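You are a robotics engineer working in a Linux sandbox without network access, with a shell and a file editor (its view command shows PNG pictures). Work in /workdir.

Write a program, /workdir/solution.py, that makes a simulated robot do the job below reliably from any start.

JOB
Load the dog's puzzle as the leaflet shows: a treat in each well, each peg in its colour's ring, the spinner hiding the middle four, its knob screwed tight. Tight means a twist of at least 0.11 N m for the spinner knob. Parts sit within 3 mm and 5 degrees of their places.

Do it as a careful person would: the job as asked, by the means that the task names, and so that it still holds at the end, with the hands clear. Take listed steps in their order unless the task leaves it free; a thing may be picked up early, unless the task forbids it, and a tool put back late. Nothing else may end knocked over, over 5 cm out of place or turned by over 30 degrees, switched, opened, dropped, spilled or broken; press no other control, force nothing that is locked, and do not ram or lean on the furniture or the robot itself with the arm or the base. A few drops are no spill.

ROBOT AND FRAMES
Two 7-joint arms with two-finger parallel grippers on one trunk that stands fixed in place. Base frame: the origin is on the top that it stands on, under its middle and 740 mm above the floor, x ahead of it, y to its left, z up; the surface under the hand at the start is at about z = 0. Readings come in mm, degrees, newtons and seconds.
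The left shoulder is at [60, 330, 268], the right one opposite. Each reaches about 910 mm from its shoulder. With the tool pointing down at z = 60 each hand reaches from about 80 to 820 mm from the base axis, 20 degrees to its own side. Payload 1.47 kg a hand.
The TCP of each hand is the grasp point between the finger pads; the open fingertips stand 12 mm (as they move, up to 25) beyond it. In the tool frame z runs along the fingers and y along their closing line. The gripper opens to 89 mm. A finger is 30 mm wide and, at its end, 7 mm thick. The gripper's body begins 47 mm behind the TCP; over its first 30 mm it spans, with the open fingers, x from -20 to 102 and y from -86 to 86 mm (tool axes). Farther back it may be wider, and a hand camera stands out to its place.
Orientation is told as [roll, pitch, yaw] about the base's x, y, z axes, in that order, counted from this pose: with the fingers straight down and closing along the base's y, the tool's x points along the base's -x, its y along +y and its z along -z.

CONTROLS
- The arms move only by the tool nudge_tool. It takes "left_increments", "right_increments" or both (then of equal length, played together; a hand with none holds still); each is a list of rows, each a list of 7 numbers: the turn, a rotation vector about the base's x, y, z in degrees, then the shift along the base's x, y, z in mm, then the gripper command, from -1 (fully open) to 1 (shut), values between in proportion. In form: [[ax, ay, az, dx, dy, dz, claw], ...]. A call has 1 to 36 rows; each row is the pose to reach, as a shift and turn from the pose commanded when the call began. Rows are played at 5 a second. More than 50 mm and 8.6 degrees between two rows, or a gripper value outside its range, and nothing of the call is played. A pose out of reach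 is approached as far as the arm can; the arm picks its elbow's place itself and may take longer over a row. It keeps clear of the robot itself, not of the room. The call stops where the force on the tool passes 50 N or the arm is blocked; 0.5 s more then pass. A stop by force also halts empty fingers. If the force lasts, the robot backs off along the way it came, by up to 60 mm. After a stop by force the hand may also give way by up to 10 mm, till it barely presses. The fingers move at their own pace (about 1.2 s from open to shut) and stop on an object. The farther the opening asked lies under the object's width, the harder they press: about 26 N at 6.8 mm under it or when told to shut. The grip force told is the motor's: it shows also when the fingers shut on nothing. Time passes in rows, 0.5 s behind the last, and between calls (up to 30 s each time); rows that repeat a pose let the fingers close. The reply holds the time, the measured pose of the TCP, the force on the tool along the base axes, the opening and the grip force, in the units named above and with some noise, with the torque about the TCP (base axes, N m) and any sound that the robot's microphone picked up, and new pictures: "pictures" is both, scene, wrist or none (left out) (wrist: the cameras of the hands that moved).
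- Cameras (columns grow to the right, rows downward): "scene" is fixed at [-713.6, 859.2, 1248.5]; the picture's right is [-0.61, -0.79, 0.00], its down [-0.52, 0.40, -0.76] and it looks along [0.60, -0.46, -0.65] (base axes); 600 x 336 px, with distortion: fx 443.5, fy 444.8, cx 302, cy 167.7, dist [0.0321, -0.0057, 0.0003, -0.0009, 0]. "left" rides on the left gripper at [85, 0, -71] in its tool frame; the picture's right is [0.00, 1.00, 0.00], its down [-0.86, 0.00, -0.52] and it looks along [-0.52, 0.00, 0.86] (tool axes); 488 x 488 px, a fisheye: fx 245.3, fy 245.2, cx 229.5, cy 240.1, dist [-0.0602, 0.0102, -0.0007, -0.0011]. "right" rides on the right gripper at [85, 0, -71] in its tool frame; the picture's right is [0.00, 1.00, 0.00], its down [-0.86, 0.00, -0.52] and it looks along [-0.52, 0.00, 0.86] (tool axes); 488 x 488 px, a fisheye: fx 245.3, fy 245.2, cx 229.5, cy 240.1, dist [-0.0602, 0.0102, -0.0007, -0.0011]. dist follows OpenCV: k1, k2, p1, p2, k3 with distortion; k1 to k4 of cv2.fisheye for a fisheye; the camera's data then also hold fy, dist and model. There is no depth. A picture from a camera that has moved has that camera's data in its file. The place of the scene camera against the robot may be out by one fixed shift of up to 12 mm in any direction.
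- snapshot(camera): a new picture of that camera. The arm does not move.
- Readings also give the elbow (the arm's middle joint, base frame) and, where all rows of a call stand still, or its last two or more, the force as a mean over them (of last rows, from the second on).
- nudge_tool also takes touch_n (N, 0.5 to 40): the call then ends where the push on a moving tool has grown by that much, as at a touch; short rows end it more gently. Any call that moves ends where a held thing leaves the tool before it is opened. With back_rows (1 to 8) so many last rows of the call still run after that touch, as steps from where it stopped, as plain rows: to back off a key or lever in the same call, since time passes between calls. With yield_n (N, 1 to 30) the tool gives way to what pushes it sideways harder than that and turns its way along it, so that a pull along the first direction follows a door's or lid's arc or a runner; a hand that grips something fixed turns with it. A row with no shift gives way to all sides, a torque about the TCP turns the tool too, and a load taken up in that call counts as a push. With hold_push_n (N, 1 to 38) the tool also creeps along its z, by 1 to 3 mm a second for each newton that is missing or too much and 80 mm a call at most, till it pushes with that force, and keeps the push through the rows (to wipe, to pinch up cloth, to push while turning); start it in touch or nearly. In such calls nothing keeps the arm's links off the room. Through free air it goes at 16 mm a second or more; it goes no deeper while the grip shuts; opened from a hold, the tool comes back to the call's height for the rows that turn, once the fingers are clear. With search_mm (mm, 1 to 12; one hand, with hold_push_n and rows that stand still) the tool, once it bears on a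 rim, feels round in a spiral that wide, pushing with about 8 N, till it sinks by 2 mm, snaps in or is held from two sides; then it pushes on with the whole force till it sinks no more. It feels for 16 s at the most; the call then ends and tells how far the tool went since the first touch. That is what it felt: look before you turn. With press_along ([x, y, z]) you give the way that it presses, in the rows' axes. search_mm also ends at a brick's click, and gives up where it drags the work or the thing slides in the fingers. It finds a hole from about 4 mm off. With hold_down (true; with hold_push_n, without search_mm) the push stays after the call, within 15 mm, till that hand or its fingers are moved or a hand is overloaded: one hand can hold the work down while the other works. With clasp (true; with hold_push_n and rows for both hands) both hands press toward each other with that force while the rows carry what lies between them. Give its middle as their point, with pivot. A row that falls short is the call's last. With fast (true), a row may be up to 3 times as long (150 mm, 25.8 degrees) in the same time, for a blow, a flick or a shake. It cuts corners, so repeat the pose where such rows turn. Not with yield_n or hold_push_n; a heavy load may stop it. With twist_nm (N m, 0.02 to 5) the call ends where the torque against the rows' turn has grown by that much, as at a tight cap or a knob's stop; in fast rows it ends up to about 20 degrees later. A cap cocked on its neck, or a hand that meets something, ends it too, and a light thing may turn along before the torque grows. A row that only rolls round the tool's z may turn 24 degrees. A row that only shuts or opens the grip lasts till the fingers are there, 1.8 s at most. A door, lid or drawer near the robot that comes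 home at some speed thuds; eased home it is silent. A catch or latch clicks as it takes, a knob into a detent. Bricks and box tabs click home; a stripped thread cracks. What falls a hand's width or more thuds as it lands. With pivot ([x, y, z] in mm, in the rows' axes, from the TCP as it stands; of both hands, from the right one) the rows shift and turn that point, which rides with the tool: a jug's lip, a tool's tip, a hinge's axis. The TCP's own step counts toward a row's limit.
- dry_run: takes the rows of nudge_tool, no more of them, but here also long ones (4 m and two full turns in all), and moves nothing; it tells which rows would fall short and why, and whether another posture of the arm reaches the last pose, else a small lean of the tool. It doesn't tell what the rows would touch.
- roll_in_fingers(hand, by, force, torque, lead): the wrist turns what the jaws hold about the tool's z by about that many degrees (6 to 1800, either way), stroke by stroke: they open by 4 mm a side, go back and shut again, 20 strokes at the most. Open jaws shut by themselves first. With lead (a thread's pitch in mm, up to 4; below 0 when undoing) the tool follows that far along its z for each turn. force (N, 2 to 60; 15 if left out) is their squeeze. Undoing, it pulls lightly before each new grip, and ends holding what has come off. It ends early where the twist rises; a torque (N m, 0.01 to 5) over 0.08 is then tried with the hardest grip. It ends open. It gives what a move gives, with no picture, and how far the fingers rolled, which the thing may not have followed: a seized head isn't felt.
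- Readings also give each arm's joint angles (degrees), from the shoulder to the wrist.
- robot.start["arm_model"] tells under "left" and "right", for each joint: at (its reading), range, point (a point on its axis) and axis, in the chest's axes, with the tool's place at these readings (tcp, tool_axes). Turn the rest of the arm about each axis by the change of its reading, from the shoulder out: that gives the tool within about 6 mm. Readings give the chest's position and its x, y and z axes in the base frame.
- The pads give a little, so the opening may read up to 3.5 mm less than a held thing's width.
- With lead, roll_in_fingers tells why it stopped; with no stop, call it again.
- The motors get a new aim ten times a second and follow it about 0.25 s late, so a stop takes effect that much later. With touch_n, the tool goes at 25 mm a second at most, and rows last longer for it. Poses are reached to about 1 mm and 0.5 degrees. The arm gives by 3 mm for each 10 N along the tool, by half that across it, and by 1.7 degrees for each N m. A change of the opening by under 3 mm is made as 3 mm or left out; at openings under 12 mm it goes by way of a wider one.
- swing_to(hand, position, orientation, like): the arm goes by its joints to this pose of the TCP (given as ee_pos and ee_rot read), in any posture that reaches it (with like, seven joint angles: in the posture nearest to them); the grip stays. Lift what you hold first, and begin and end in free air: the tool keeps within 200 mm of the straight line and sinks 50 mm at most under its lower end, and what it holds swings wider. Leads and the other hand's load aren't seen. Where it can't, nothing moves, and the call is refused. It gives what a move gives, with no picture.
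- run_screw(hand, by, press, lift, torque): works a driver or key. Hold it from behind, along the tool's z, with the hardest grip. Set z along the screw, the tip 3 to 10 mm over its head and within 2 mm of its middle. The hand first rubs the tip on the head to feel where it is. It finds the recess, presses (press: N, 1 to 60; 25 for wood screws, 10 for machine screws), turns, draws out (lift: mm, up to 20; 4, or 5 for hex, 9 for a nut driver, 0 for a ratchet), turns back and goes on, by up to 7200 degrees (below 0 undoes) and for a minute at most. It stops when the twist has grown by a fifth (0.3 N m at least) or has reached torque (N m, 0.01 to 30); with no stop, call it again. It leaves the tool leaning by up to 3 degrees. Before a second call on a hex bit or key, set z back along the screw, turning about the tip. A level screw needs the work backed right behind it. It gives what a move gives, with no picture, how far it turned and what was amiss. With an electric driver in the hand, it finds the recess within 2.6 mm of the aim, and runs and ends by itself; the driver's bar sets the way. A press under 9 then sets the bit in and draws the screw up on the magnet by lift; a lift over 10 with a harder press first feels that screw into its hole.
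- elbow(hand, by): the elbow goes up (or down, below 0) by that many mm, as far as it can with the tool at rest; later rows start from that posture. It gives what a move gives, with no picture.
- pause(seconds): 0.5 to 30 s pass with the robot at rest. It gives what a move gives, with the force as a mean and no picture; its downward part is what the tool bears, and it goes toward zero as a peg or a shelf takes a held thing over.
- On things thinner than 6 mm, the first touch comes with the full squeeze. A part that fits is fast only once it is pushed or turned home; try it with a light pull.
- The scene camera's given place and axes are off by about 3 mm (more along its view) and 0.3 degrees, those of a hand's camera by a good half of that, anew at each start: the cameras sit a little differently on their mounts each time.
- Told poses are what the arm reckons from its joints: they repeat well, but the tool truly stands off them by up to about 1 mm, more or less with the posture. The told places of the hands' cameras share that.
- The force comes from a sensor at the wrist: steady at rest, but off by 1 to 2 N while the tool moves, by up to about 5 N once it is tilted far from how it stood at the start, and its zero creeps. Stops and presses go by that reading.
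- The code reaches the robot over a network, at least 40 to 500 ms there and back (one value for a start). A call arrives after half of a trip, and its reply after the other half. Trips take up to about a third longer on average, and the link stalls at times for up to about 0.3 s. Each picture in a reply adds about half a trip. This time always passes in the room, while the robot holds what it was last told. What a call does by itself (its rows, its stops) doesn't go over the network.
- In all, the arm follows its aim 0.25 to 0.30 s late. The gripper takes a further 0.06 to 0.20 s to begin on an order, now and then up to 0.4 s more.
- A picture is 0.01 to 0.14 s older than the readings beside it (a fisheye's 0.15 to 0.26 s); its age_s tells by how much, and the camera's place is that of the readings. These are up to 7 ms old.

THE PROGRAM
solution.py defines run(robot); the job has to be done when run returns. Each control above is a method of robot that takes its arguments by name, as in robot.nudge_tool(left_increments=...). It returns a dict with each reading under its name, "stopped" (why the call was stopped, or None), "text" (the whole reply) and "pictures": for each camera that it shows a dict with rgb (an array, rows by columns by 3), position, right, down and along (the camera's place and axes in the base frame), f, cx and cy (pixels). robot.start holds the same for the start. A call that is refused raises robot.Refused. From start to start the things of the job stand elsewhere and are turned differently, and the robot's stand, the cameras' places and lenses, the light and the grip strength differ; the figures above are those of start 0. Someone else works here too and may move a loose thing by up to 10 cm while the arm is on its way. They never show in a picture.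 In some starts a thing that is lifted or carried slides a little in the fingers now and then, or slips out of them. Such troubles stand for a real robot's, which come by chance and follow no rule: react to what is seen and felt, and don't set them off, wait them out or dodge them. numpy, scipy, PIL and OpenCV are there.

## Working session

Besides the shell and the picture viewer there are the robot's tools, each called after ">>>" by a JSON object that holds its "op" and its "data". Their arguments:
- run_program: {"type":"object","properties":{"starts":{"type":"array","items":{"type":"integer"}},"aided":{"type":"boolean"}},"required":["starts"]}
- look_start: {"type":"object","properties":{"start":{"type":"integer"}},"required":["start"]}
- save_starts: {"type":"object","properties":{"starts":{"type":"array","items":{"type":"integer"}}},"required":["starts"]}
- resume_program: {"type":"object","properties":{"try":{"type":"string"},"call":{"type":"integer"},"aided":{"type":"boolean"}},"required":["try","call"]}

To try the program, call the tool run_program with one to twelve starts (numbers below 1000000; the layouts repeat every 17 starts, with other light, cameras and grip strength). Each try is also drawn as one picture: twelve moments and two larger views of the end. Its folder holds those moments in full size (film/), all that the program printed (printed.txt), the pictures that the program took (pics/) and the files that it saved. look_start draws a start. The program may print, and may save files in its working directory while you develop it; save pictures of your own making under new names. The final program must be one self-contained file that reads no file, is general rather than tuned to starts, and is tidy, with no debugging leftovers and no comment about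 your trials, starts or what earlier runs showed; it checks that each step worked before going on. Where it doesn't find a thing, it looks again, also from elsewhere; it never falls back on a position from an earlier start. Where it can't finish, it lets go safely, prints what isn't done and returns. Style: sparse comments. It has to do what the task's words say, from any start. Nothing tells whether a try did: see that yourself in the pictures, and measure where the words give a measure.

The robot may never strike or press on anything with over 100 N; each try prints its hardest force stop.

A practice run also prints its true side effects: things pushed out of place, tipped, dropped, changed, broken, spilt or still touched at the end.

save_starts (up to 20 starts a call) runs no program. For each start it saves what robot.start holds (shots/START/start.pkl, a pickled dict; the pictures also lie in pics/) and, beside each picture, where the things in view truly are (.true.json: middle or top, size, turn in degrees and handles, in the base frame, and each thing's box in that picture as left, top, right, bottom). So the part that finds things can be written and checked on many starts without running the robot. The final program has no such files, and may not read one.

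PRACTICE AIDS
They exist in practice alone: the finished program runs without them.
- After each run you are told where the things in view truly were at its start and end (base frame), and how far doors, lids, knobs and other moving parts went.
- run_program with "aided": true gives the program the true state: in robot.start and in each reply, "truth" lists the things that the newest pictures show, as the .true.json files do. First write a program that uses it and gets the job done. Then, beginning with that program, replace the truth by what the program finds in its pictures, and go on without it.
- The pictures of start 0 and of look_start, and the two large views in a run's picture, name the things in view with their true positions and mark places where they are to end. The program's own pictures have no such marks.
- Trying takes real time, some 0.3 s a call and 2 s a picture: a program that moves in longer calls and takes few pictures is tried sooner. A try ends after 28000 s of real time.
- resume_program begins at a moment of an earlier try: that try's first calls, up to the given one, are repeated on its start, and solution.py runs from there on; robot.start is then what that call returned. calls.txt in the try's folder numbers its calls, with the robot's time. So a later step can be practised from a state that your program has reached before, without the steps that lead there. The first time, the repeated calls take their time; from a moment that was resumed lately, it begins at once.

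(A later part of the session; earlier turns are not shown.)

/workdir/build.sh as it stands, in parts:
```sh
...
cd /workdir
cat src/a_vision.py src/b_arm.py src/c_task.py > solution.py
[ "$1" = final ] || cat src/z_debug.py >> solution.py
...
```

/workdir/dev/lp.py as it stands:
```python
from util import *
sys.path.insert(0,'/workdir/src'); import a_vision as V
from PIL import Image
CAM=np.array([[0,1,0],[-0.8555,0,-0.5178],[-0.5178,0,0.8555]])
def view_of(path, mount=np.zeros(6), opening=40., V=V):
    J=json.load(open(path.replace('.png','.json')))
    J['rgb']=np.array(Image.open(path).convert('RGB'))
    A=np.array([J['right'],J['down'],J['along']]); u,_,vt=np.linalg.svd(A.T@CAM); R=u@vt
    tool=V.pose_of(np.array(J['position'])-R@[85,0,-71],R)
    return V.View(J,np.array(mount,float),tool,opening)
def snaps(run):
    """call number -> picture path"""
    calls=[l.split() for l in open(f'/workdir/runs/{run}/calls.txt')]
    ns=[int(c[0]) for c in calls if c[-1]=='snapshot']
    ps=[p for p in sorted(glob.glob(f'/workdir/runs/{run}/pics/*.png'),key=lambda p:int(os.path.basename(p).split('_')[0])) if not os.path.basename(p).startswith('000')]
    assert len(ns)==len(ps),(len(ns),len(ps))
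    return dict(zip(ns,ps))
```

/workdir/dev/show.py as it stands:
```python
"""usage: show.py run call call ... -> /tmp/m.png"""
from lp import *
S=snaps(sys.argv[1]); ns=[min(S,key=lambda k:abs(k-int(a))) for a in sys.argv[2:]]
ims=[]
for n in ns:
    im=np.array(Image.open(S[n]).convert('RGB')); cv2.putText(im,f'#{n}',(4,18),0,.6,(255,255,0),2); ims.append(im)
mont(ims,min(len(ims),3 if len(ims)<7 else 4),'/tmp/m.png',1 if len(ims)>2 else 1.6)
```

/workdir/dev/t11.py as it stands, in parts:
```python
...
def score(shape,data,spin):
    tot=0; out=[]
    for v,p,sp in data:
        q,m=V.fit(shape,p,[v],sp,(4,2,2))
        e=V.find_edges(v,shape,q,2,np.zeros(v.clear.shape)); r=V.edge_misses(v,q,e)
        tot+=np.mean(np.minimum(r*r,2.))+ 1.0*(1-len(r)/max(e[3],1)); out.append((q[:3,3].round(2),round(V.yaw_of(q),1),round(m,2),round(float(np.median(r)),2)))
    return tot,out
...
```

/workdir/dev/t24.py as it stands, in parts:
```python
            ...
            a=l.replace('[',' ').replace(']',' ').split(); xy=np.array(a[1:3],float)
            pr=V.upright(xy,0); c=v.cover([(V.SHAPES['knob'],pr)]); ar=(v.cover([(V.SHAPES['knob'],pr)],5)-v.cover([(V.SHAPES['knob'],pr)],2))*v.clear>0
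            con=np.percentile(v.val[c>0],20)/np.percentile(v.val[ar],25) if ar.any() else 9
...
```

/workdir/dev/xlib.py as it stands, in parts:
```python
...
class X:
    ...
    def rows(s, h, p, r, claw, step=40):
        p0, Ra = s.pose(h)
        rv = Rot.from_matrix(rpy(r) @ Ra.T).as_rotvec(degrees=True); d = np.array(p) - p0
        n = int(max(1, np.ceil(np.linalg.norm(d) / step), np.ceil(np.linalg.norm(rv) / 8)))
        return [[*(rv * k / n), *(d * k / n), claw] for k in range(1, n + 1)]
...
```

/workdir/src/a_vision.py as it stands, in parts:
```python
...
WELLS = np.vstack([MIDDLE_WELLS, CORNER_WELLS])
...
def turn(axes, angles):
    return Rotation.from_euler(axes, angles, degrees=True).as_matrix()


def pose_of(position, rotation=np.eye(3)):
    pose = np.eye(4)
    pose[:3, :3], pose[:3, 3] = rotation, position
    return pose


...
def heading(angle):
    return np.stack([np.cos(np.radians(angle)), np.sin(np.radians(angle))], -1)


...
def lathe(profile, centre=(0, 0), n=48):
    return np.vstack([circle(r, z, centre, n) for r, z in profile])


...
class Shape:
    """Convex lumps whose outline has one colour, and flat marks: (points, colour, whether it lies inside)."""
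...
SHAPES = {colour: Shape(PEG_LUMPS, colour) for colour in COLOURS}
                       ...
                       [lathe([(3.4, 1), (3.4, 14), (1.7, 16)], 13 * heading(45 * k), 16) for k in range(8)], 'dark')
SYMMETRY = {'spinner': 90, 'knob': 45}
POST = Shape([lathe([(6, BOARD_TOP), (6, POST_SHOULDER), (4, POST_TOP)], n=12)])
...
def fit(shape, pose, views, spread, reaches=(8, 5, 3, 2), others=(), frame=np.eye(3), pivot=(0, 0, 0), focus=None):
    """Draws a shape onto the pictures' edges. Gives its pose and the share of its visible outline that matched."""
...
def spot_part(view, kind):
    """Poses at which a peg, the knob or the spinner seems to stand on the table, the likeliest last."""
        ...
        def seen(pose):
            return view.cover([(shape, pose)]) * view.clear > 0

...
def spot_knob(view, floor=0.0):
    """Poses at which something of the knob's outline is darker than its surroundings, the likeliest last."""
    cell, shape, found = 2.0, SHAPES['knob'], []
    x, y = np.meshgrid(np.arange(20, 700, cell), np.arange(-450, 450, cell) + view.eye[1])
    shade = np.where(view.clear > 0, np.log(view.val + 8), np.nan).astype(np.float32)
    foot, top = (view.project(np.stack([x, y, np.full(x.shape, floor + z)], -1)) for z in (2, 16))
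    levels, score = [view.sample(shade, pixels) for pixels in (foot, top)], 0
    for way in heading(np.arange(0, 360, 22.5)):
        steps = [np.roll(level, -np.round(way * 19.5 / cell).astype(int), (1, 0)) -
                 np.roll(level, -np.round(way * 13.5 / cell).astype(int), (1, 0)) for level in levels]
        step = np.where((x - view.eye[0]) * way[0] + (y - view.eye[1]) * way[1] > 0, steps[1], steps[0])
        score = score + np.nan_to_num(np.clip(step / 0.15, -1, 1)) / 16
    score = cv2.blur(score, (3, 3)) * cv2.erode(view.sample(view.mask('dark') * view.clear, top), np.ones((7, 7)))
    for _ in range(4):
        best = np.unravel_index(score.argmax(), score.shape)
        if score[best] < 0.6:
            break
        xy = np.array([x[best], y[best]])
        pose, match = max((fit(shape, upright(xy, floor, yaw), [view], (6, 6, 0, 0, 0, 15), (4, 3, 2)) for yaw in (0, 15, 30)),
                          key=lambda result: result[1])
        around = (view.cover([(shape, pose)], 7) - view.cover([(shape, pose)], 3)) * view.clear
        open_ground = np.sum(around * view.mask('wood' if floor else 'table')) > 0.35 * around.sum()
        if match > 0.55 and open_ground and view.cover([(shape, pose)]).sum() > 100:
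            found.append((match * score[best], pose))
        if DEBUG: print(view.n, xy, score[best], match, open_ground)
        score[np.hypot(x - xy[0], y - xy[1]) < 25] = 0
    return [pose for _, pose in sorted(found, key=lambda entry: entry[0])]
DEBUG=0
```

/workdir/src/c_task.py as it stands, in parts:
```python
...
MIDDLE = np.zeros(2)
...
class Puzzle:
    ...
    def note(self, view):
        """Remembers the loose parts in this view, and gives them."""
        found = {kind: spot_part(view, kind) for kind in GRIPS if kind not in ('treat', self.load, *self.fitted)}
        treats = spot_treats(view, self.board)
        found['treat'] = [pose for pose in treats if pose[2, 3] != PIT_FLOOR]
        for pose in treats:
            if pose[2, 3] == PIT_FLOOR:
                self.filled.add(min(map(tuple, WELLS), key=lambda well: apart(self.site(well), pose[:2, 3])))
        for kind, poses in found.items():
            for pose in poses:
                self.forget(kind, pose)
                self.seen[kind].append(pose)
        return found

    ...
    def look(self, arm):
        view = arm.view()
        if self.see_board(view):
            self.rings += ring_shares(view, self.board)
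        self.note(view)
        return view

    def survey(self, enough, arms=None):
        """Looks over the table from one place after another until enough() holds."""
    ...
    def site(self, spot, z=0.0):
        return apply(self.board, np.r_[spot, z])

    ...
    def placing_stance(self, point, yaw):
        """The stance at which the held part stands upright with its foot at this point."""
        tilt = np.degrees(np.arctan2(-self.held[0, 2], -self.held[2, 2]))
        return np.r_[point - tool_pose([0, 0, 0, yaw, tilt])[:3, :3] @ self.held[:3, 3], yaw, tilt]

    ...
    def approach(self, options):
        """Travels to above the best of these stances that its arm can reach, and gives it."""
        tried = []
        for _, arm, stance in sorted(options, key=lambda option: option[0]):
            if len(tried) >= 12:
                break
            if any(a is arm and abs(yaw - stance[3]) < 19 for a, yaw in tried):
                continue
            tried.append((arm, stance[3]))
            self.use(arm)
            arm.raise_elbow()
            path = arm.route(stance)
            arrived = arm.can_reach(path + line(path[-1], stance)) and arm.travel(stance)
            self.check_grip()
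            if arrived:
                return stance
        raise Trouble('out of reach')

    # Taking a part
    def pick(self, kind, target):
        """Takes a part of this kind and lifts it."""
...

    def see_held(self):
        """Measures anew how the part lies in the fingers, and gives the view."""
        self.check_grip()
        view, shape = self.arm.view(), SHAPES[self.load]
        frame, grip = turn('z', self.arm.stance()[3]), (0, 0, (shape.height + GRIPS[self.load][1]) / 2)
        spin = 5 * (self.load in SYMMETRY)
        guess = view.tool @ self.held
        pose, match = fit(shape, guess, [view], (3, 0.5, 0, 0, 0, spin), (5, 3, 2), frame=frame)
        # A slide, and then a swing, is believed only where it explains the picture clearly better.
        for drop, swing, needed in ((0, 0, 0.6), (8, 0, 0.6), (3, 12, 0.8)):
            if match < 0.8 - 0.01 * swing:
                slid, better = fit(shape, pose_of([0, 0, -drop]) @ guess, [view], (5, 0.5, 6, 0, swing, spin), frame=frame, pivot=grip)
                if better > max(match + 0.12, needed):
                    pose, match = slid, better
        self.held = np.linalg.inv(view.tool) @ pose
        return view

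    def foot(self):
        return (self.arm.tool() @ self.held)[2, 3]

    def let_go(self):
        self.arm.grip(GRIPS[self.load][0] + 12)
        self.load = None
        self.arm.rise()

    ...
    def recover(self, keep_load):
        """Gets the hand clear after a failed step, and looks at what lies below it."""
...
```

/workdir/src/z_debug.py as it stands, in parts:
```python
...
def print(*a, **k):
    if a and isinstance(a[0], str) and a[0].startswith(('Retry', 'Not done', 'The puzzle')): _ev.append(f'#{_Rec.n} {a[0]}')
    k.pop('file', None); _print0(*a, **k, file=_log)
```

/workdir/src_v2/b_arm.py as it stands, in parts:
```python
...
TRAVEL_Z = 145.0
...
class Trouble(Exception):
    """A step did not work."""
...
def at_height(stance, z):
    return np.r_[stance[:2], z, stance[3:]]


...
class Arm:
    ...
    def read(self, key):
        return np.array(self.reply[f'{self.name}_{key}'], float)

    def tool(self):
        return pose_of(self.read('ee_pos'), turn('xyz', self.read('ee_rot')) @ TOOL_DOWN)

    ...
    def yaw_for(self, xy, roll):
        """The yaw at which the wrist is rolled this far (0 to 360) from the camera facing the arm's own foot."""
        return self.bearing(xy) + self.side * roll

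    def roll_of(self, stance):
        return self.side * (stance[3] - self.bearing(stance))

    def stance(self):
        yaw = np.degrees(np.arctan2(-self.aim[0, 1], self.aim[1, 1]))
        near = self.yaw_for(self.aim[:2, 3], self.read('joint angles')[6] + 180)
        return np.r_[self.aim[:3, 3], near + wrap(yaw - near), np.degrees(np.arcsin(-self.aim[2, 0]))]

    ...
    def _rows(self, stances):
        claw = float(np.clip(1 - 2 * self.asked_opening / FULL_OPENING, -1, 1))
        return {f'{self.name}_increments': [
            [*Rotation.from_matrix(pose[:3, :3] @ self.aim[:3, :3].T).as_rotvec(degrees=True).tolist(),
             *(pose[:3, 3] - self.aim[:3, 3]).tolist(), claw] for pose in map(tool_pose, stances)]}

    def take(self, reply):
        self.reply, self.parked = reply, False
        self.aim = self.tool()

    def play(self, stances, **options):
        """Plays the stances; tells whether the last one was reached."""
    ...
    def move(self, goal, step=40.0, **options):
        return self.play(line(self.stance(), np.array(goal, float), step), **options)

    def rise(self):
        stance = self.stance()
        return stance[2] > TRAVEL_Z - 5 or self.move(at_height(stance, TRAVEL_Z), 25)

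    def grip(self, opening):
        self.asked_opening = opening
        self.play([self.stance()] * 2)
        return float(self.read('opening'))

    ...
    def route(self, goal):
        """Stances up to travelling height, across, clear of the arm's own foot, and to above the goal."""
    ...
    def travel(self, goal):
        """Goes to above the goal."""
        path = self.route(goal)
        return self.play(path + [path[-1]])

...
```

```bash
cd /workdir; python3 - <<'E'
p='src/a_vision.py'; s=open(p).read()
def rep(a,b):
    global s
    assert s.count(a)==1,(a,s.count(a)); s=s.replace(a,b)
rep(s[s.index("SHAPES['knob']"):s.index("SYMMETRY = ")],"""SHAPES['knob'] = Shape([lathe([(14.3, 0), (14.3, 18)])] +
                       [lathe([(4.2, 1.8), (4.2, 16.4)], 12.4 * heading(45 * k), 16) for k in range(8)], 'dark')
""")
open(p,'w').write(s)
E
cd dev; python3 t24.py | cut -c1-700; cd ..; for r in runs/010_*; do echo $r $(grep -c "lower<insert" $r/printed.txt) $(grep -c "search_mm" $r/printed.txt) sd$(grep -c "move<set_down" $r/printed.txt) $(grep -c "square_spinner" $r/printed.txt) $(grep -E "fingers rolled" $r/printed.txt | sed -E 's/.* p\[\S+ \S+ (\S+)\].*rolled: (\S+).*/\2@\1/' | tr '\n' ' ') ; done; grep -h "fit see_held" runs/010_*/printed.txt | awk '{m=substr($NF,2); if (m<0.8) print}' | wc -l;  grep -H -B1 -A4 "fit see_held.* m0\.[0-5]" runs/010_*/printed.txt | grep see_held | cut -c5-140 | head -60
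```

```text
true 128
[('12', 24, 0.62, 0.97, 'T', 0.46, 706), ('19', 130, 0.63, 0.89, 'T', 0.48, 455), ('21', 4, 0.63, 1.0, 'T', 0.3, 262), ('27', 9, 0.64, 1.0, 'T', 0.33, 276), ('12', 26, 0.66, 0.95, 'T', 0.45, 962), ('5', 3, 0.7, 1.0, 'T', 0.33, 311), ('1', 10, 0.72, 1.0, 'T', 0.28, 519), ('10', 16, 0.73, 1.0, 'T', 0.28, 427), ('22', 4, 0.73, 0.98, 'T', 0.37, 315)]
[('24', 108, 0.98, 0.6, 'T', 0.45, 2840), ('4', 131, 0.98, 0.63, 'T', 0.4, 2667), ('8', 116, 0.94, 0.67, 'T', 0.45, 2699), ('3', 118, 0.82, 0.68, 'T', 0.33, 342), ('19', 118, 0.96, 0.71, 'T', 0.66, 492), ('16', 112, 1.0, 0.72, 'T', 0.51, 1131), ('4', 128, 0.96, 0.73, 'T', 0.54, 1129), ('17', 40, 0.99, 0.74, 'T', 0.32, 352), ('8', 6, 0.96, 0.75, 'T', 0.51, 474)]
[('19', 118, 0.96, 0.71, 'T', 0.66, 492), ('19', 111, 0.97, 0.84, 'T', 0.57, 1130), ('14', 6, 0.99, 0.84, 'T', 0.56, 497), ('15', 171, 0.98, 0.87, 'T', 0.56, 1142), ('19', 159, 0.98, 0.86, 'T', 0.56, 1135), ('14', 19, 1.0, 0.77, 'T', 0.55, 499), ('12', 133, 0.97, 0.9, 'T', 0.55, 1129), ('1', 116, 0.99, 0.91, 'T', 0.54, 1124), ('12', 22, 0.99, 0.85, 'T', 0.54, 498)]
false 180
[('17', 36, 0.75, 0.57, 'T', 0.63, 425), ('12', 133, 0.74, 0.5, 'T', 0.71, 686), ('12', 109, 0.71, 0.46, 'T', 0.87, 912), ('17', 19, 0.71, 0.52, 'T', 0.72, 389), ('10', 10, 0.7, 0.49, 'T', 0.68, 406), ('12', 136, 0.69, 0.48, 'T', 0.75, 1047), ('12', 22, 0.68, 0.5, 'T', 0.75, 460), ('7', 60, 0.68, 0.59, 'T', 0.85, 197), ('25', 84, 0.68, 0.53, 'T', 0.69, 316), ('11', 17, 0.67, 0.52, 'T', 0.68, 554), ('11', 110, 0.67, 0.53, 'T', 0.66, 318), ('10', 13, 0.66, 0.49, 'T', 0.71, 341), ('12', 22, 0.66, 0.48, 'T', 0.84, 493), ('15', 21, 0.66, 0.51, 'T', 0.76, 458), ('27', 6, 0.66, 0.53, 'T', 0.64, 171), ('12', 55, 0.65, 0.59, 'T', 0.3, 199), ('7', 20, 0.65, 0.53, 'T', 0.81, 245), ('18', 66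, 0.65, 0.46
runs/010_start16 6 0 sd0 1 1190.0@99.1 900.0@95.3 310.0@95.2
runs/010_start17 1 0 sd0 0
runs/010_start18 6 0 sd0 1 900.0@97.0 940.0@94.7 21.0@94.4
runs/010_start19 2 1 sd0 0
runs/010_start20 6 0 sd0 2 940.0@98.2 900.0@95.7 10.0@95.5
runs/010_start21 6 0 sd0 1 890.0@97.1 900.0@95.2 93.0@95.1
runs/010_start22 6 0 sd0 2 890.0@97.5 900.0@93.8 84.0@93.3
runs/010_start23 6 0 sd0 1 890.0@97.5 900.0@94.6 63.0@94.4
runs/010_start24 6 0 sd0 1 940.0@96.3 900.0@93.8 135.0@93.5
runs/010_start25 6 0 sd0 1 900.0@96.8 900.0@94.2 41.0@93.2
runs/010_start26 6 0 sd0 1 890.0@97.5 900.0@94.5 85.0@94.3
runs/010_start27 6 0 sd0 2 890.0@99.1 900.0@95.1 62.0@95.7
210
/010_start16/printed.txt:   fit see_held knob [279.98  39.14  82.1 ] yaw 85.8 lean 0.2 d[ 0.16  0.02 -0.  ] m0.50
/010_start16/printed.txt:   fit see_held knob [279.53  39.01  82.36] yaw 83.9 lean 0.2 d[-0.3   0.04  0.26] m0.46
/010_start16/printed.txt:   fit see_held knob [279.83  39.07  74.1 ] yaw 87.3 lean 0.2 d[0. 0. 0.] m0.00
/010_start16/printed.txt:   fit see_held knob [279.54  39.08  82.17] yaw 86.5 lean 3.2 d[-0.27  0.1   3.07] m0.59
/010_start16/printed.txt-   fit see_held treat [210.54 -64.16  40.62] yaw 71.8 lean 0.1 d[ 1.41  0.09 -0.98] m0.81
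/010_start16/printed.txt:   fit see_held treat [211.54 -63.17  33.6 ] yaw 71.8 lean 0.1 d[0. 0. 0.] m0.00
/010_start16/printed.txt-   fit see_held treat [314.79 -80.9   40.25] yaw 58.4 lean 0.3 d[ 2.11  0.09 -1.18] m0.81
/010_start16/printed.txt:   fit see_held treat [314.99 -78.79  33.43] yaw 58.4 lean 0.3 d[0. 0. 0.] m0.00
/010_start16/printed.txt-   fit see_held treat [349.16 145.39 115.11] yaw -94.1 lean 0.2 d[ 0.67 -0.2  -0.09] m0.78
/010_start16/printed.txt:   fit see_held treat [348.92 144.73 107.2 ] yaw -94.1 lean 0.2 d[0. 0. 0.] m0.00
/010_start16/printed.txt-   fit see_held treat [348.   145.58  41.8 ] yaw -94.0 lean 0.2 d[-0.05 -0.01 -0.  ] m0.67
/010_start16/printed.txt-   fit see_held treat [347.98 145.57  41.8 ] yaw -94.0 lean 0.2 d[-0.05  0.01 -0.  ] m0.68
/010_start16/printed.txt:   fit see_held treat [347.99 145.62  33.8 ] yaw -94.0 lean 0.2 d[0. 0. 0.] m0.00
/010_start16/printed.txt-   fit see_held treat [348.02 145.73  41.71] yaw -94.0 lean 0.2 d[ 0.11 -0.02  2.91] m0.67
/010_start16/printed.txt:   fit see_held green [313.6  -77.51  93.3 ] yaw -52.1 lean 0.2 d[-2.24  0.24 -0.  ] m0.42
/010_start16/printed.txt-   fit see_held green [314.62 -80.13  87.15] yaw -52.1 lean 0.2 d[ 0.57  0.08 -6.15] m0.89
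/010_start16/printed.txt-   fit see_held green [315.53 -79.39  42.35] yaw -52.0 lean 0.2 d[0.27 0.21 0.  ] m0.82
/010_start17/printed.txt-   fit see_held treat [254.82  90.23  40.38] yaw 2.5 lean 0.2 d[ 1.82  0.32 -1.82] m0.79
/010_start17/printed.txt:   fit see_held treat [254.79  88.38  34.2 ] yaw 2.5 lean 0.2 d[0. 0. 0.] m0.00
/010_start17/printed.txt-   fit see_held treat [203.29  45.11  40.78] yaw 56.9 lean 0.1 d[ 0.98  0.1  -1.13] m0.79
/010_start17/printed.txt:   fit see_held treat [204.27  44.98  33.9 ] yaw 56.9 lean 0.1 d[0. 0. 0.] m0.00
/010_start18/printed.txt-   fit see_held treat [290.62 -88.24  41.49] yaw -44.5 lean 0.1 d[ 1.82  0.09 -0.51] m0.72
/010_start18/printed.txt:   fit see_held treat [292.06 -89.36  34.  ] yaw -44.5 lean 0.1 d[0. 0. 0.] m0.00
/010_start18/printed.txt-   fit see_held treat [309.23 -25.22  40.79] yaw -156.9 lean 0.1 d[ 0.94  0.19 -1.32] m0.72
/010_start18/printed.txt:   fit see_held treat [308.71 -26.02  34.11] yaw -156.9 lean 0.1 d[0. 0. 0.] m0.00
/010_start18/printed.txt:   fit see_held knob [267.27 -51.47  82.1 ] yaw 78.0 lean 0.2 d[-0.08 -0.42 -0.  ] m0.48
/010_start18/printed.txt:   fit see_held knob [262.92 -52.47  85.67] yaw 81.4 lean 0.2 d[-4.54 -0.4   3.57] m0.42
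/010_start18/printed.txt:   fit see_held knob [267.25 -51.04  74.1 ] yaw 82.2 lean 0.2 d[0. 0. 0.] m0.00
/010_start18/printed.txt:   fit see_held knob [263.95 -52.31  85.06] yaw 83.6 lean 3.1 d[-3.5  -0.48  5.96] m0.41
/010_start18/printed.txt-   fit see_held treat [245.57  70.6  114.61] yaw 0.4 lean 0.3 d[-0.16 -0.22 -0.07] m0.78
/010_start18/printed.txt:   fit see_held treat [245.29  70.6  106.68] yaw 0.4 lean 0.3 d[0. 0. 0.] m0.00
/010_start18/printed.txt-   fit see_held treat [245.66  73.64  41.88] yaw 0.4 lean 0.3 d[ 0.05 -0.16 -0.  ] m0.76
/010_start18/printed.txt-   fit see_held treat [244.22  75.6   40.52] yaw 0.4 lean 0.3 d[ 2.48 -0.13 -1.36] m0.79
/010_start18/printed.txt:   fit see_held treat [246.45  72.13  32.55] yaw 0.4 lean 0.3 d[-1.64  0.08 -1.33] m0.18
/010_start18/printed.txt-   fit see_held treat [ 189.06 -145.42   41.99] yaw -22.6 lean 0.1 d[ 1.22 -0.22 -0.41] m0.79
/010_start18/printed.txt:   fit see_held treat [ 190.26 -145.1    34.4 ] yaw -22.6 lean 0.1 d[0. 0. 0.] m0.00
/010_start18/printed.txt-   fit see_held treat [ 291.16 -170.56  113.67] yaw 77.5 lean 0.4 d[-0.36 -0.05 -0.11] m0.74
/010_start18/printed.txt:   fit see_held treat [ 291.11 -170.92  105.79] yaw 77.5 lean 0.4 d[0. 0. 0.] m0.00
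/010_start18/printed.txt-   fit see_held treat [ 290.78 -171.74   41.79] yaw 77.7 lean 0.1 d[ 0.61  0.53 -0.  ] m0.71
/010_start18/printed.txt-   fit see_held treat [ 290.63 -172.34   41.5 ] yaw 77.7 lean 0.1 d[ 1.22  0.54 -0.29] m0.71
/010_start18/printed.txt:   fit see_held treat [ 290.43 -171.01   33.79] yaw 77.7 lean 0.1 d[0. 0. 0.] m0.00
/010_start18/printed.txt-   fit see_held treat [347.88  49.25 114.31] yaw -129.4 lean 0.2 d[ 2.3  -0.04 -0.78] m0.76
/010_start18/printed.txt:   fit see_held treat [347.27  47.03 107.09] yaw -129.4 lean 0.2 d[0. 0. 0.] m0.00
/010_start18/printed.txt:   fit see_held treat [346.82  48.84  41.59] yaw -129.3 lean 0.2 d[ 1.15 -0.2  -0.  ] m0.57
/010_start18/printed.txt:   fit see_held treat [344.12  40.08  45.67] yaw -129.3 lean 0.2 d[-8.01  0.21  4.08] m0.40
/010_start18/printed.txt:   fit see_held treat [346.34  47.78  33.59] yaw -129.3 lean 0.2 d[0. 0. 0.] m0.00
/010_start18/printed.txt:   fit see_held treat [344.46  41.58  44.13] yaw -129.4 lean 3.5 d[-6.48  0.26  5.54] m0.55
/010_start18/printed.txt:   fit see_held green [245.48  70.94  41.5 ] yaw -112.5 lean 0.2 d[-0.39  0.1  -0.  ] m0.58
/010_start18/printed.txt-   fit see_held green [245.89  69.44  44.81] yaw -112.5 lean 0.2 d[-1.95  0.09  3.31] m0.60
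/010_start18/printed.txt-   fit see_held green [245.95  69.53  44.67] yaw -112.5 lean 0.2 d[-1.88  0.02 11.17] m0.60
/010_start18/printed.txt-   fit see_held green [245.87  69.44  43.29] yaw -112.6 lean 3.4 d[-1.95  0.12  4.79] m0.62
/010_start18/printed.txt:   fit see_held yellow [ 287.07 -177.16   93.  ] yaw 173.5 lean 0.5 d[ 1.5   0.04 -0.  ] m0.52
/010_start18/printed.txt:   fit see_held yellow [ 286.67 -178.36   90.37] yaw 173.5 lean 0.5 d[ 2.76 -0.01 -2.63] m0.50
/010_start18/printed.txt:   fit see_held yellow [ 286.22 -179.58   87.66] yaw 173.5 lean 0.5 d[ 4.05 -0.11  2.66] m0.54
/010_start18/printed.txt:   fit see_held yellow [ 286.38 -179.02   89.49] yaw 173.5 lean 1.9 d[ 3.47 -0.11 -0.51] m0.55
/010_start18/printed.txt-   fit see_held yellow [ 290.1  -173.11   42.29] yaw 173.4 lean 0.4 d[-0.08 -0.2   0.  ] m0.67
/010_start18/printed.txt-   fit see_held yellow [ 290.12 -172.93   42.66] yaw 173.4 lean 0.4 d[-0.27 -0.23  0.38] m0.63
/010_start20/printed.txt-   fit see_held knob [266.29 -77.8   84.22] yaw 79.4 lean 0.1 d[-2.73  0.08  2.02] m0.60
/010_start20/printed.txt:   fit see_held knob [268.99 -77.37  74.2 ] yaw 78.0 lean 0.1 d[0. 0. 0.] m0.00
/010_start20/printed.txt-   fit see_held knob [268.04 -77.4   84.82] yaw 78.5 lean 17.0 d[-0.93  0.15  5.62] m0.71
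```

```bash
cd /workdir; python3 - <<'E'
p='src/a_vision.py'; s=open(p).read()
def rep(a,b):
    global s
    assert s.count(a)==1,(a,s.count(a)); s=s.replace(a,b)
rep("        if DEBUG: print(view.n, xy, score[best], match, open_ground)\n","")
rep("DEBUG=0\n","")
rep("if match > 0.55 and open_ground","if match + score[best] > 1.42 and open_ground")
open(p,'w').write(s)
p='src/c_task.py'; s=open(p).read()
rep("found = {kind: spot_part(view, kind) for","found = {kind: spot_knob(view) if kind == 'knob' else spot_part(view, kind) for")
rep(s[s.index("    def see_held(self):"):s.index("    def foot(self)")],'''    def see_held(self, standing=False):
        """Measures anew how the part lies in the fingers, and gives the view."""
        self.check_grip()
        view, shape = self.arm.view(), SHAPES[self.load]
        frame, spin = turn('z', self.arm.stance()[3]), 5 * (self.load in SYMMETRY)
        pose = view.tool @ self.held
        if standing:
            slid, match = fit(shape, pose, [view], (3, 1, 0, 0, 0, spin), (6, 4, 3, 2), frame=frame)
        else:
            # A carried part may slide down; a shift across is believed only where it explains the picture clearly better.
            slid, match = max((fit(shape, pose_of([0, 0, -drop]) @ pose, [view], (0, 0.5, 4, 0, 0, spin), (5, 3, 2), frame=frame)
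                               for drop in (0, 4, 8)), key=lambda result: result[1])
            shifted, better = fit(shape, slid, [view], (4, 0.5, 4, 0, 0, spin), frame=frame)
            if better > max(match + 0.15, 0.75):
                slid, match = shifted, better
        if match > 0.4:
            self.held = np.linalg.inv(view.tool) @ slid
        return view

''')
rep("""        self.check_grip()
        arm.rise()
        self.check_grip()

    def check_grip""","""        self.see_held(standing=True)
        arm.rise()
        self.check_grip()

    def check_grip""")
open(p,'w').write(s)
p='src/b_arm.py'; s=open(p).read()
rep("self.play([self.stance()] * 2)\n        return float","self.play([self.stance()] * 3)\n        return float")
open(p,'w').write(s)
E
cat > src/x_carry.py <<'E'


def run(robot):
    p = Puzzle(robot)
    for arm in p.arms:
        p.look(arm)
    p.survey(lambda: p.board is not None and len(p.seen['treat']) >= 6 and all(p.seen.values()))
    for i, kind in enumerate(['red', 'yellow', 'knob', 'blue', 'treat', 'treat'] * 4):
        try:
            p.pick(kind, p.site(MIDDLE))
            a = p.arm; s = a.stance(); z0 = p.held[2, 3]
            for g in (np.r_[s[:2] + [60, 80 * a.side], s[2:]], s):
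                a.travel(g); p.check_grip(); p.see_held()
            print(f'Retry info {kind} slid {p.held[2, 3] - z0:.1f}')
            a.move(p.placing_stance(np.r_[(a.tool() @ p.held)[:2, 3], -3 + 4 * (kind == 'treat')], s[3]), 5, touch_n=3)
            p.check_grip(); p.let_go(); p.look(a)
        except Trouble as t:
            print(f'Retrying: {kind} {t} at {p.arm.stance()}')
            p.recover(True)
E
cat src/a_vision.py src/b_arm.py src/c_task.py src/x_carry.py src/z_debug.py > solution.py
```

```text
(no output)
```

>>> {"op": "run_program", "data": {"starts": [11,16]}}

```text
start 11: the program ran to its end; ended at 737 s after 451 calls; force stops 0; side effects: none; picture: runs/011_start11/film.png
truly, at the start (base frame, mm): dog puzzle board middle [345.0, -256.0, 39.0], turned -91.0 degrees; dog treat middle [134.0, 121.0, 12.0], turned -62.0 degrees; dog treat middle [157.0, 71.0, 12.0], turned -62.0 degrees; dog treat middle [188.0, 22.0, 12.0], turned -62.0 degrees; dog treat middle [213.0, -32.0, 12.0], turned -62.0 degrees; dog treat middle [186.0, 147.0, 12.0], turned -62.0 degrees; dog treat middle [209.0, 97.0, 12.0], turned -62.0 degrees; dog treat middle [238.0, 50.0, 12.0], turned -62.0 degrees; dog treat middle [263.0, -2.0, 12.0], turned -62.0 degrees; puzzle peg middle [426.0, -542.0, 26.0], turned -6.0 degrees; puzzle peg middle [310.0, -481.0, 26.0], turned -131.0 degrees; puzzle peg middle [164.0, -261.0, 26.0], turned -141.0 degrees; puzzle peg middle [514.0, -233.0, 26.0], turned 37.0 degrees; clover spinner middle [540.0, 54.0, 14.0], turned -179.0 degrees; spinner knob middle [539.0, -369.0, 10.0], turned 145.0 degrees; leaflet middle [684.0, -265.0, 133.0], turned -90.0 degrees
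truly, at the end (base frame, mm): dog puzzle board middle [345.0, -256.0, 39.0], turned -91.0 degrees; dog treat middle [134.0, 121.0, 12.0], turned -62.0 degrees; dog treat middle [157.0, 71.0, 12.0], turned -62.0 degrees; dog treat middle [188.0, 22.0, 12.0], turned -62.0 degrees; dog treat middle [213.0, -32.0, 12.0], turned -62.0 degrees; dog treat middle [186.0, 147.0, 12.0], turned -62.0 degrees; dog treat middle [209.0, 97.0, 12.0], turned -62.0 degrees; dog treat middle [238.0, 50.0, 12.0], turned -62.0 degrees; dog treat middle [263.0, -6.0, 12.0], turned -66.0 degrees; puzzle peg middle [421.0, -542.0, 26.0], turned -5.0 degrees; puzzle peg middle [306.0, -482.0, 26.0], turned -127.0 degrees; puzzle peg middle [164.0, -261.0, 26.0], turned -141.0 degrees; puzzle peg middle [510.0, -236.0, 26.0], turned 37.0 degrees; clover spinner middle [540.0, 54.0, 14.0], turned -179.0 degrees; spinner knob middle [535.0, -370.0, 10.0], turned 142.0 degrees; treat tin middle [199.0, 59.0, 5.0], turned -62.0 degrees
#33 Retry info red slid -0.5
#51 Retry info yellow slid 0.2
#69 Retry info knob slid 0.1
#87 Retry info blue slid -0.1
#105 Retry info treat slid -0.4
#123 Retry info treat slid -0.5
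#141 Retry info red slid 0.2
#142 Retrying: red it is not in the fingers at [ 423.3 -542.8   90.5  -80.4    0.2]
#159 Retry info yellow slid 3.0
#177 Retry info knob slid 0.0
#195 Retry info blue slid 0.1
#213 Retry info treat slid -0.5
#231 Retry info treat slid -0.4
#249 Retry info red slid -0.7
#267 Retry info yellow slid 0.1
#285 Retry info knob slid 0.3
#303 Retry info blue slid 5.7
#321 Retry info treat slid -0.2
#339 Retry info treat slid 0.1
#357 Retry info red slid 0.3
#375 Retry info yellow slid -0.4
#393 Retry info knob slid -0.7
#411 Retry info blue slid -1.3
#429 Retry info treat slid -0.2
#447 Retry info treat slid 3.2

start 16: the program ran to its end; ended at 616 s after 461 calls; force stops 0; side effects: none; picture: runs/011_start16/film.png
truly, at the start (base frame, mm): dog puzzle board middle [280.0, 40.0, 39.0], turned 82.0 degrees; dog treat middle [257.0, 456.0, 12.0], turned -113.0 degrees; dog treat middle [232.0, 407.0, 12.0], turned -113.0 degrees; dog treat middle [213.0, 352.0, 12.0], turned -113.0 degrees; dog treat middle [186.0, 299.0, 12.0], turned -113.0 degrees; dog treat middle [310.0, 431.0, 12.0], turned -113.0 degrees; dog treat middle [285.0, 382.0, 12.0], turned -113.0 degrees; dog treat middle [266.0, 330.0, 12.0], turned -113.0 degrees; dog treat middle [241.0, 278.0, 12.0], turned -113.0 degrees; puzzle peg middle [419.0, -420.0, 26.0], turned -78.0 degrees; puzzle peg middle [491.0, -23.0, 26.0], turned -146.0 degrees; puzzle peg middle [461.0, -130.0, 26.0], turned 121.0 degrees; puzzle peg middle [344.0, -392.0, 26.0], turned 40.0 degrees; clover spinner middle [502.0, 360.0, 14.0], turned 120.0 degrees; spinner knob middle [361.0, -287.0, 10.0], turned 151.0 degrees; leaflet middle [656.0, 16.0, 133.0],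 turned -95.0 degrees
truly, at the end (base frame, mm): dog puzzle board middle [280.0, 40.0, 39.0], turned 82.0 degrees; dog treat middle [258.0, 456.0, 12.0], turned -113.0 degrees; dog treat middle [232.0, 407.0, 12.0], turned -113.0 degrees; dog treat middle [213.0, 352.0, 12.0], turned -113.0 degrees; dog treat middle [186.0, 299.0, 12.0], turned -113.0 degrees; dog treat middle [309.0, 430.0, 12.0], turned -103.0 degrees; dog treat middle [285.0, 382.0, 12.0], turned -113.0 degrees; dog treat middle [266.0, 330.0, 12.0], turned -113.0 degrees; dog treat middle [241.0, 278.0, 12.0], turned -113.0 degrees; puzzle peg middle [501.0, -401.0, 20.0], turned 92.0 degrees; puzzle peg middle [492.0, -26.0, 26.0], turned -143.0 degrees; puzzle peg middle [461.0, -130.0, 26.0], turned 121.0 degrees; puzzle peg middle [438.0, -356.0, 19.0], turned 145.0 degrees; clover spinner middle [502.0, 360.0, 14.0], turned 120.0 degrees; spinner knob middle [361.0, -287.0, 10.0], turned 143.0 degrees; treat tin middle [249.0, 366.0, 5.0], turned -113.0 degrees
#22 Retrying: red it is not in the fingers at [ 420.7 -422.3  145.   -54.9    0.3]
#39 Retry info yellow slid -0.2
#57 Retry info knob slid -0.2
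#75 Retry info blue slid 0.3
#102 Retry info treat slid 0.1
#120 Retry info treat slid 0.0
#144 Retrying: red not where it was at [ 500.67 -409.95  144.95  -50.24    0.05]
#161 Retry info yellow slid -0.6
#179 Retry info knob slid -0.1
#197 Retry info blue slid 0.7
#216 Retry info treat slid -0.1
#234 Retry info treat slid 0.1
#258 Retrying: red not where it was at [ 500.79 -409.72  144.93  -50.32   -0.  ]
#275 Retry info yellow slid 0.1
#294 Retry info knob slid 0.2
#312 Retry info blue slid 0.1
#331 Retry info treat slid 0.2
#349 Retry info treat slid 1.0
#374 Retrying: red not where it was at [ 499.46 -409.97  145.18  -50.24    0.05]
#390 Retry info yellow slid -0.3
#408 Retry info knob slid 0.3
#422 Retrying: blue it is not in the fingers at [ 345.  -392.8  145.1  -72.2   -0.1]
#439 Retry info treat slid -0.4
#457 Retry info treat slid 3.0
```

```bash
cd /workdir; grep -B7 -A3 "not in the fingers" runs/011_start16/log.txt | cut -c1-210;  grep -B2 "not in the fingers" runs/011_start11/log.txt | cut -c1-210; cd dev; python3 show.py 011_start16 20 24 144 420 424 >/dev/null; cp /tmp/m.png /tmp/m2.png
```

```text
#19 t30.0 r move<rise<pick  p[419.0, -420.6, 145.4] r[0.1, -0.2, -54.5] F[0.1, 0.1, -0.2] T0.0 w29.4/22.8 J3=-65.8 
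#20 t31.4 r travel<<module><_run_code  p[479.9, -500.9, 144.8] r[0.0, 0.1, -54.4] F[0.0, 0.1, -0.1] T0.0 w29.4/23.2 J3=-95.1 
   fit <genexpr> red [ 479.37 -500.35   92.9 ] yaw 0.2 lean 0.4 d[-0.    0.13 -0.3 ] m0.79
   fit <genexpr> red [ 479.36 -500.35   92.88] yaw 0.2 lean 0.4 d[-0.    0.13  3.68] m0.80
   fit <genexpr> red [ 479.36 -500.35   92.86] yaw 0.2 lean 0.4 d[-0.    0.13  7.65] m0.80
   fit see_held red [ 479.19 -500.13   93.32] yaw 0.2 lean 0.4 d[-0.28 -0.01  0.44] m0.79
#22 t32.9 r travel<<module><_run_code  p[420.7, -422.3, 145.0] r[0.1, -0.3, -54.9] F[0.1, 0.1, 0.1] T0.0 w0.0/16.6 J3=-65.3 stopped in row 4 (right hand): the held thing left the tool; the commanded pose is now
Retrying: red it is not in the fingers at [ 420.7 -422.3  145.   -54.9    0.3]
#23 t34.1 r grip<recover<<module>  p[420.6, -422.2, 145.0] r[0.0, -0.2, -54.8] F[0.1, 0.0, 0.0] T0.01 w45.3/0.0 J3=-65.3 
   fit refine board [281.88  38.87   0.  ] yaw 81.6 lean 0.0 d[0. 0. 0.] m0.00
   fit <genexpr> knob [ 362.46 -287.16    0.  ] yaw 13.5 lean 0.0 d[ 0.46 -0.09  0.  ] m0.80
--
#416 t559.4 r move<pick<<module>  p[344.8, -391.7, 90.0] r[0.0, 0.2, -72.1] F[-0.3, -0.1, 0.1] T-0.01 w53.9/0.1 J3=10.2 
#417 t560.2 r move<pick<<module> {'touch_n': 6} p[344.8, -391.3, 87.7] r[0.1, 0.1, -72.1] F[0.1, -0.3, 0.2] T-0.01 w53.9/0.1 J3=10.2 
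   fit pick blue [ 345.   -392.05    0.  ] yaw 0.0 lean 0.0 d[ 0.37 -0.25  0.  ] m0.93
#419 t562.7 r pick<<module><_run_code {'touch_n': 5} p[345.3, -392.3, 50.7] r[0.1, 0.2, -72.1] F[0.3, -0.1, 0.3] T-0.01 w44.0/0.0 J3=10.4 
#420 t564.3 r grip<pick<<module>  p[345.4, -392.3, 51.0] r[-0.1, 0.1, -72.1] F[0.5, -0.3, 1.0] T-0.02 w29.1/22.7 J3=10.6 
   fit see_held blue [ 345.44 -392.09   -0.  ] yaw 0.0 lean 0.0 d[0.17 0.19 0.  ] m0.93
#422 t566.0 r move<rise<pick  p[345.0, -392.8, 145.1] r[-0.1, 0.1, -72.2] F[0.3, 0.0, 0.1] T-0.01 w0.0/7.9 J3=9.7 stopped in row 4 (right hand): the held thing left the tool; the commanded pose is now the
Retrying: blue it is not in the fingers at [ 345.  -392.8  145.1  -72.2   -0.1]
#423 t567.3 r grip<recover<<module>  p[345.1, -392.8, 144.9] r[-0.1, 0.1, -72.2] F[0.3, 0.1, 0.0] T-0.01 w45.0/0.1 J3=9.8 
   fit refine board [281.07  39.82   0.  ] yaw 81.5 lean 0.0 d[0. 0. 0.] m0.00
   fit <genexpr> knob [ 361.77 -287.84    0.  ] yaw 7.2 lean 0.0 d[-0.23  0.84  0.  ] m0.86
Retry info red slid 0.2
#142 t241.9 r move<<module><_run_code {'touch_n': 3} p[423.3, -542.8, 90.5] r[0.0, -0.2, -80.4] F[0.6, 0.1, -0.1] T0.01 w0.0/12.1 J3=-15.6 stopped in row 12 (right hand): the held thing left the tool; the comma
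Retrying: red it is not in the fingers at [ 423.3 -542.8   90.5  -80.4    0.2]
```

View /tmp/m2.png

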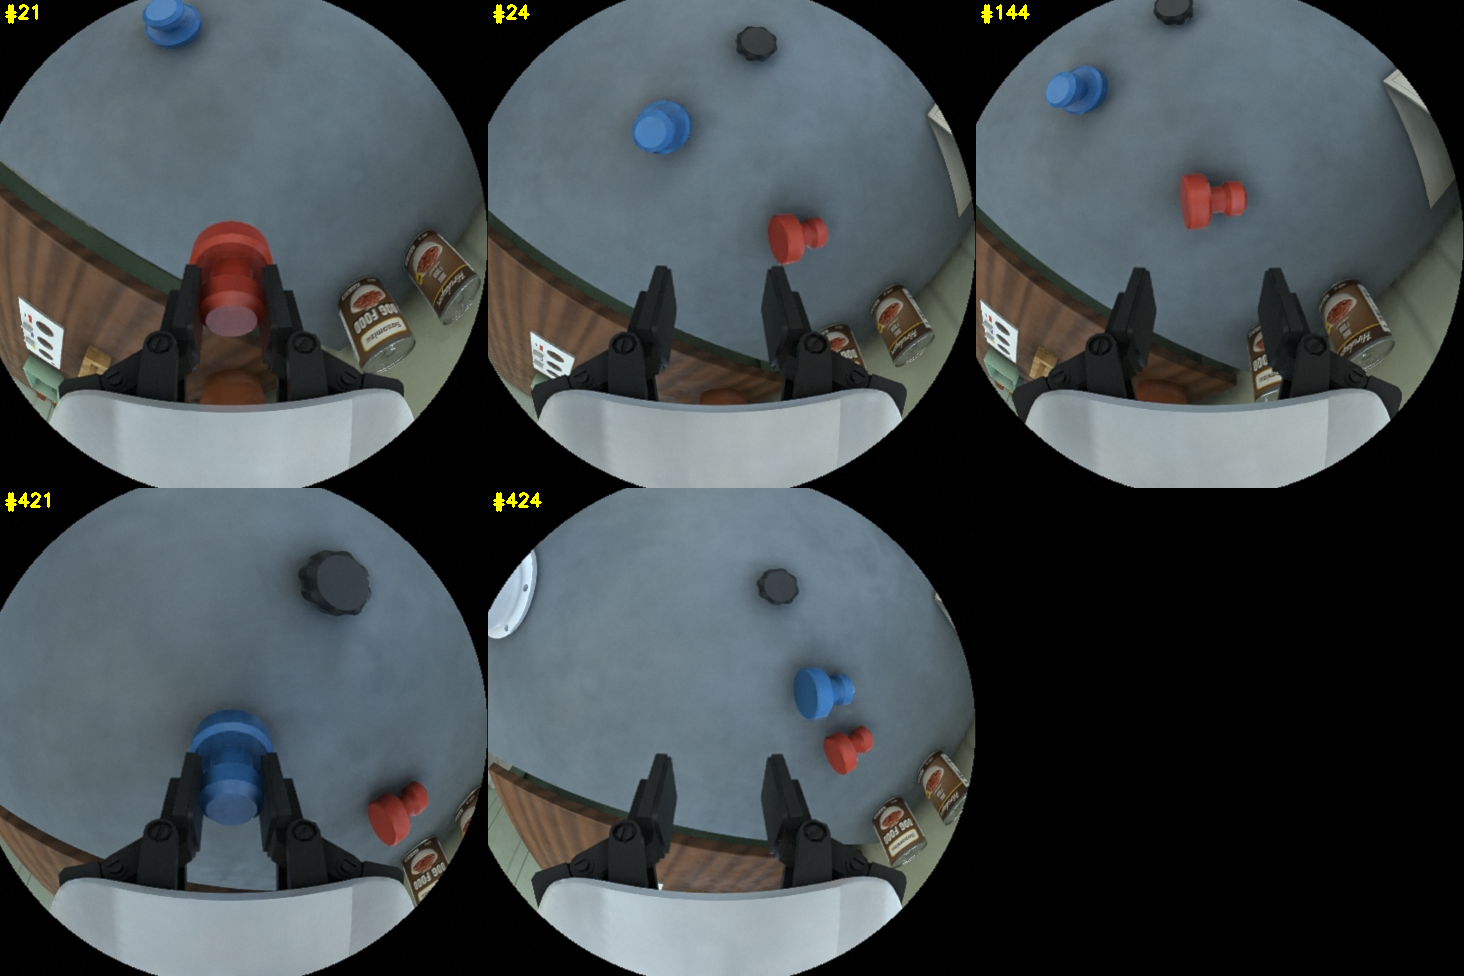

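```bash
cd /workdir; cat > src/x_carry.py <<'E'


def run(robot):
    p = Puzzle(robot)
    for arm in p.arms:
        p.look(arm)
    p.survey(lambda: p.board is not None and len(p.seen['treat']) >= 6 and all(p.seen.values()))
    for i, kind in enumerate(['treat'] * 6 + ['knob', 'spinner']):
        try:
            p.pick(kind, p.site(MIDDLE))
            a = p.arm; s = a.stance()
            w = p.site(WELLS[i], TRAVEL_Z); w = np.r_[w, a.yaw_for(w, a.roll_of(s)), 0]
            for g in [w, s] * 8:
                a.travel(g); p.check_grip()
            g = w if i % 2 else (w + s) / 2
            path = a.route(g); rows = a._rows(path + [path[-1]] * 2)
            for r in list(rows.values())[0][-5:]: r[6] = 0.1
            a.take(robot.nudge_tool(**rows)); p.load = None
            raise Trouble('released')
        except Trouble as t:
            print(f'Retrying: {kind} {t} at {p.arm.stance()}')
            p.recover(True)
            a = p.arm; s = a.stance(); a.travel(at_height(s, 220)); p.look(a)
E
cat src/a_vision.py src/b_arm.py src/c_task.py src/x_carry.py src/z_debug.py > solution.py
```

```text
(no output)
```

>>> {"op": "run_program", "data": {"starts": [11,16]}}

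```text
start 11: the program ran to its end; ended at 522 s after 238 calls; force stops 0; side effects: none; picture: runs/012_start11/film.png
truly, at the start (base frame, mm): dog puzzle board middle [345.0, -256.0, 39.0], turned -91.0 degrees; dog treat middle [134.0, 121.0, 12.0], turned -62.0 degrees; dog treat middle [157.0, 71.0, 12.0], turned -62.0 degrees; dog treat middle [188.0, 22.0, 12.0], turned -62.0 degrees; dog treat middle [213.0, -32.0, 12.0], turned -62.0 degrees; dog treat middle [186.0, 147.0, 12.0], turned -62.0 degrees; dog treat middle [209.0, 97.0, 12.0], turned -62.0 degrees; dog treat middle [238.0, 50.0, 12.0], turned -62.0 degrees; dog treat middle [263.0, -2.0, 12.0], turned -62.0 degrees; puzzle peg middle [426.0, -542.0, 26.0], turned -6.0 degrees; puzzle peg middle [310.0, -481.0, 26.0], turned -131.0 degrees; puzzle peg middle [164.0, -261.0, 26.0], turned -141.0 degrees; puzzle peg middle [514.0, -233.0, 26.0], turned 37.0 degrees; clover spinner middle [540.0, 54.0, 14.0], turned -179.0 degrees; spinner knob middle [539.0, -369.0, 10.0], turned 145.0 degrees; leaflet middle [684.0, -265.0, 133.0], turned -90.0 degrees
truly, at the end (base frame, mm): dog puzzle board middle [345.0, -256.0, 39.0], turned -91.0 degrees; dog treat middle [134.0, 121.0, 12.0], turned -62.0 degrees; dog treat middle [157.0, 71.0, 12.0], turned -62.0 degrees; dog treat middle [314.0, -281.0, 20.0], turned 178.0 degrees; dog treat middle [264.0, -87.0, 8.0], turned 123.0 degrees; dog treat middle [186.0, 147.0, 12.0], turned -62.0 degrees; dog treat middle [209.0, 97.0, 12.0], turned -62.0 degrees; dog treat middle [399.0, -146.0, 16.0], turned -97.0 degrees; dog treat middle [290.0, -87.0, 8.0], turned -66.0 degrees; puzzle peg middle [426.0, -542.0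, 26.0], turned -6.0 degrees; puzzle peg middle [310.0, -481.0, 26.0], turned -131.0 degrees; puzzle peg middle [164.0, -261.0, 26.0], turned -141.0 degrees; puzzle peg middle [514.0, -233.0, 26.0], turned 37.0 degrees; clover spinner middle [325.0, -368.0, 50.0], turned 134.0 degrees; spinner knob middle [530.0, -303.0, 10.0], turned 137.0 degrees; juicer auger middle [395.0, 695.0, 38.0], turned -90.0 degrees
#50 Retrying: treat released at [ 321.3 -148.   145.1  -21.2   -0.1]
#61 Retrying: treat not where it was at [212.28 -33.13  56.79  22.98  -0.  ]
#93 Retrying: treat released at [ 273.1 -118.   144.8    1.8    0.2]
#124 Retrying: treat released at [ 311.  -290.2  144.6  -30.5    0.2]
#155 Retrying: treat released at [ 351.4 -314.5  144.9  -34.9   -0.3]
#184 Retrying: treat it is not in the fingers at [ 398.3 -145.   144.5  -51.5   -0.1]
#215 Retrying: knob released at [ 416.  -256.   144.7  -36.1    0.2]
#234 Retrying: spinner it is not in the fingers at [ 290.5 -369.3  144.5  -69.8    0.1]

start 16: the program ran to its end; ended at 523 s after 268 calls; force stops 0; side effects: none; picture: runs/012_start16/film.png
truly, at the start (base frame, mm): dog puzzle board middle [280.0, 40.0, 39.0], turned 82.0 degrees; dog treat middle [257.0, 456.0, 12.0], turned -113.0 degrees; dog treat middle [232.0, 407.0, 12.0], turned -113.0 degrees; dog treat middle [213.0, 352.0, 12.0], turned -113.0 degrees; dog treat middle [186.0, 299.0, 12.0], turned -113.0 degrees; dog treat middle [310.0, 431.0, 12.0], turned -113.0 degrees; dog treat middle [285.0, 382.0, 12.0], turned -113.0 degrees; dog treat middle [266.0, 330.0, 12.0], turned -113.0 degrees; dog treat middle [241.0, 278.0, 12.0], turned -113.0 degrees; puzzle peg middle [419.0, -420.0, 26.0], turned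 -78.0 degrees; puzzle peg middle [491.0, -23.0, 26.0], turned -146.0 degrees; puzzle peg middle [461.0, -130.0, 26.0], turned 121.0 degrees; puzzle peg middle [344.0, -392.0, 26.0], turned 40.0 degrees; clover spinner middle [502.0, 360.0, 14.0], turned 120.0 degrees; spinner knob middle [361.0, -287.0, 10.0], turned 151.0 degrees; leaflet middle [656.0, 16.0, 133.0], turned -95.0 degrees
truly, at the end (base frame, mm): dog puzzle board middle [280.0, 40.0, 39.0], turned 82.0 degrees; dog treat middle [317.0, 111.0, 44.0], turned -152.0 degrees; dog treat middle [233.0, 405.0, 12.0], turned -113.0 degrees; dog treat middle [214.0, 351.0, 12.0], turned -113.0 degrees; dog treat middle [187.0, 297.0, 12.0], turned -113.0 degrees; dog treat middle [255.0, 75.0, 20.0], turned 164.0 degrees; dog treat middle [286.0, 381.0, 12.0], turned -113.0 degrees; dog treat middle [267.0, 329.0, 12.0], turned -113.0 degrees; dog treat middle [242.0, 276.0, 12.0], turned -113.0 degrees; puzzle peg middle [419.0, -420.0, 26.0], turned -78.0 degrees; puzzle peg middle [491.0, -23.0, 26.0], turned -146.0 degrees; puzzle peg middle [461.0, -130.0, 26.0], turned 121.0 degrees; puzzle peg middle [344.0, -392.0, 26.0], turned 40.0 degrees; clover spinner middle [398.0, 222.0, 35.0], turned 93.0 degrees; spinner knob middle [403.0, -305.0, 15.0], turned -24.0 degrees; treat tin middle [249.0, 365.0, 5.0], turned -113.0 degrees
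#36 Retrying: treat released at [281.  255.3 145.1  24.2   0.2]
#67 Retrying: treat released at [240.2  12.9 145.  -20.5   0.1]
#98 Retrying: treat released at [283.2 229.  145.1  29.8   0.1]
#129 Retrying: treat released at [316.2  68.5 145.1   3.9   0.2]
#160 Retrying: treat released at [278.3 154.8 144.8  10.9  -0.2]
#191 Retrying: treat released at [292.2  87.8 145.3   3.5   0.1]
#231 Retrying: knob released at [ 339.5 -184.2  145.5  -33.9   -0.1]
#264 Retrying: spinner released at [348.6 143.9 145.   15.9  -0.2]
```

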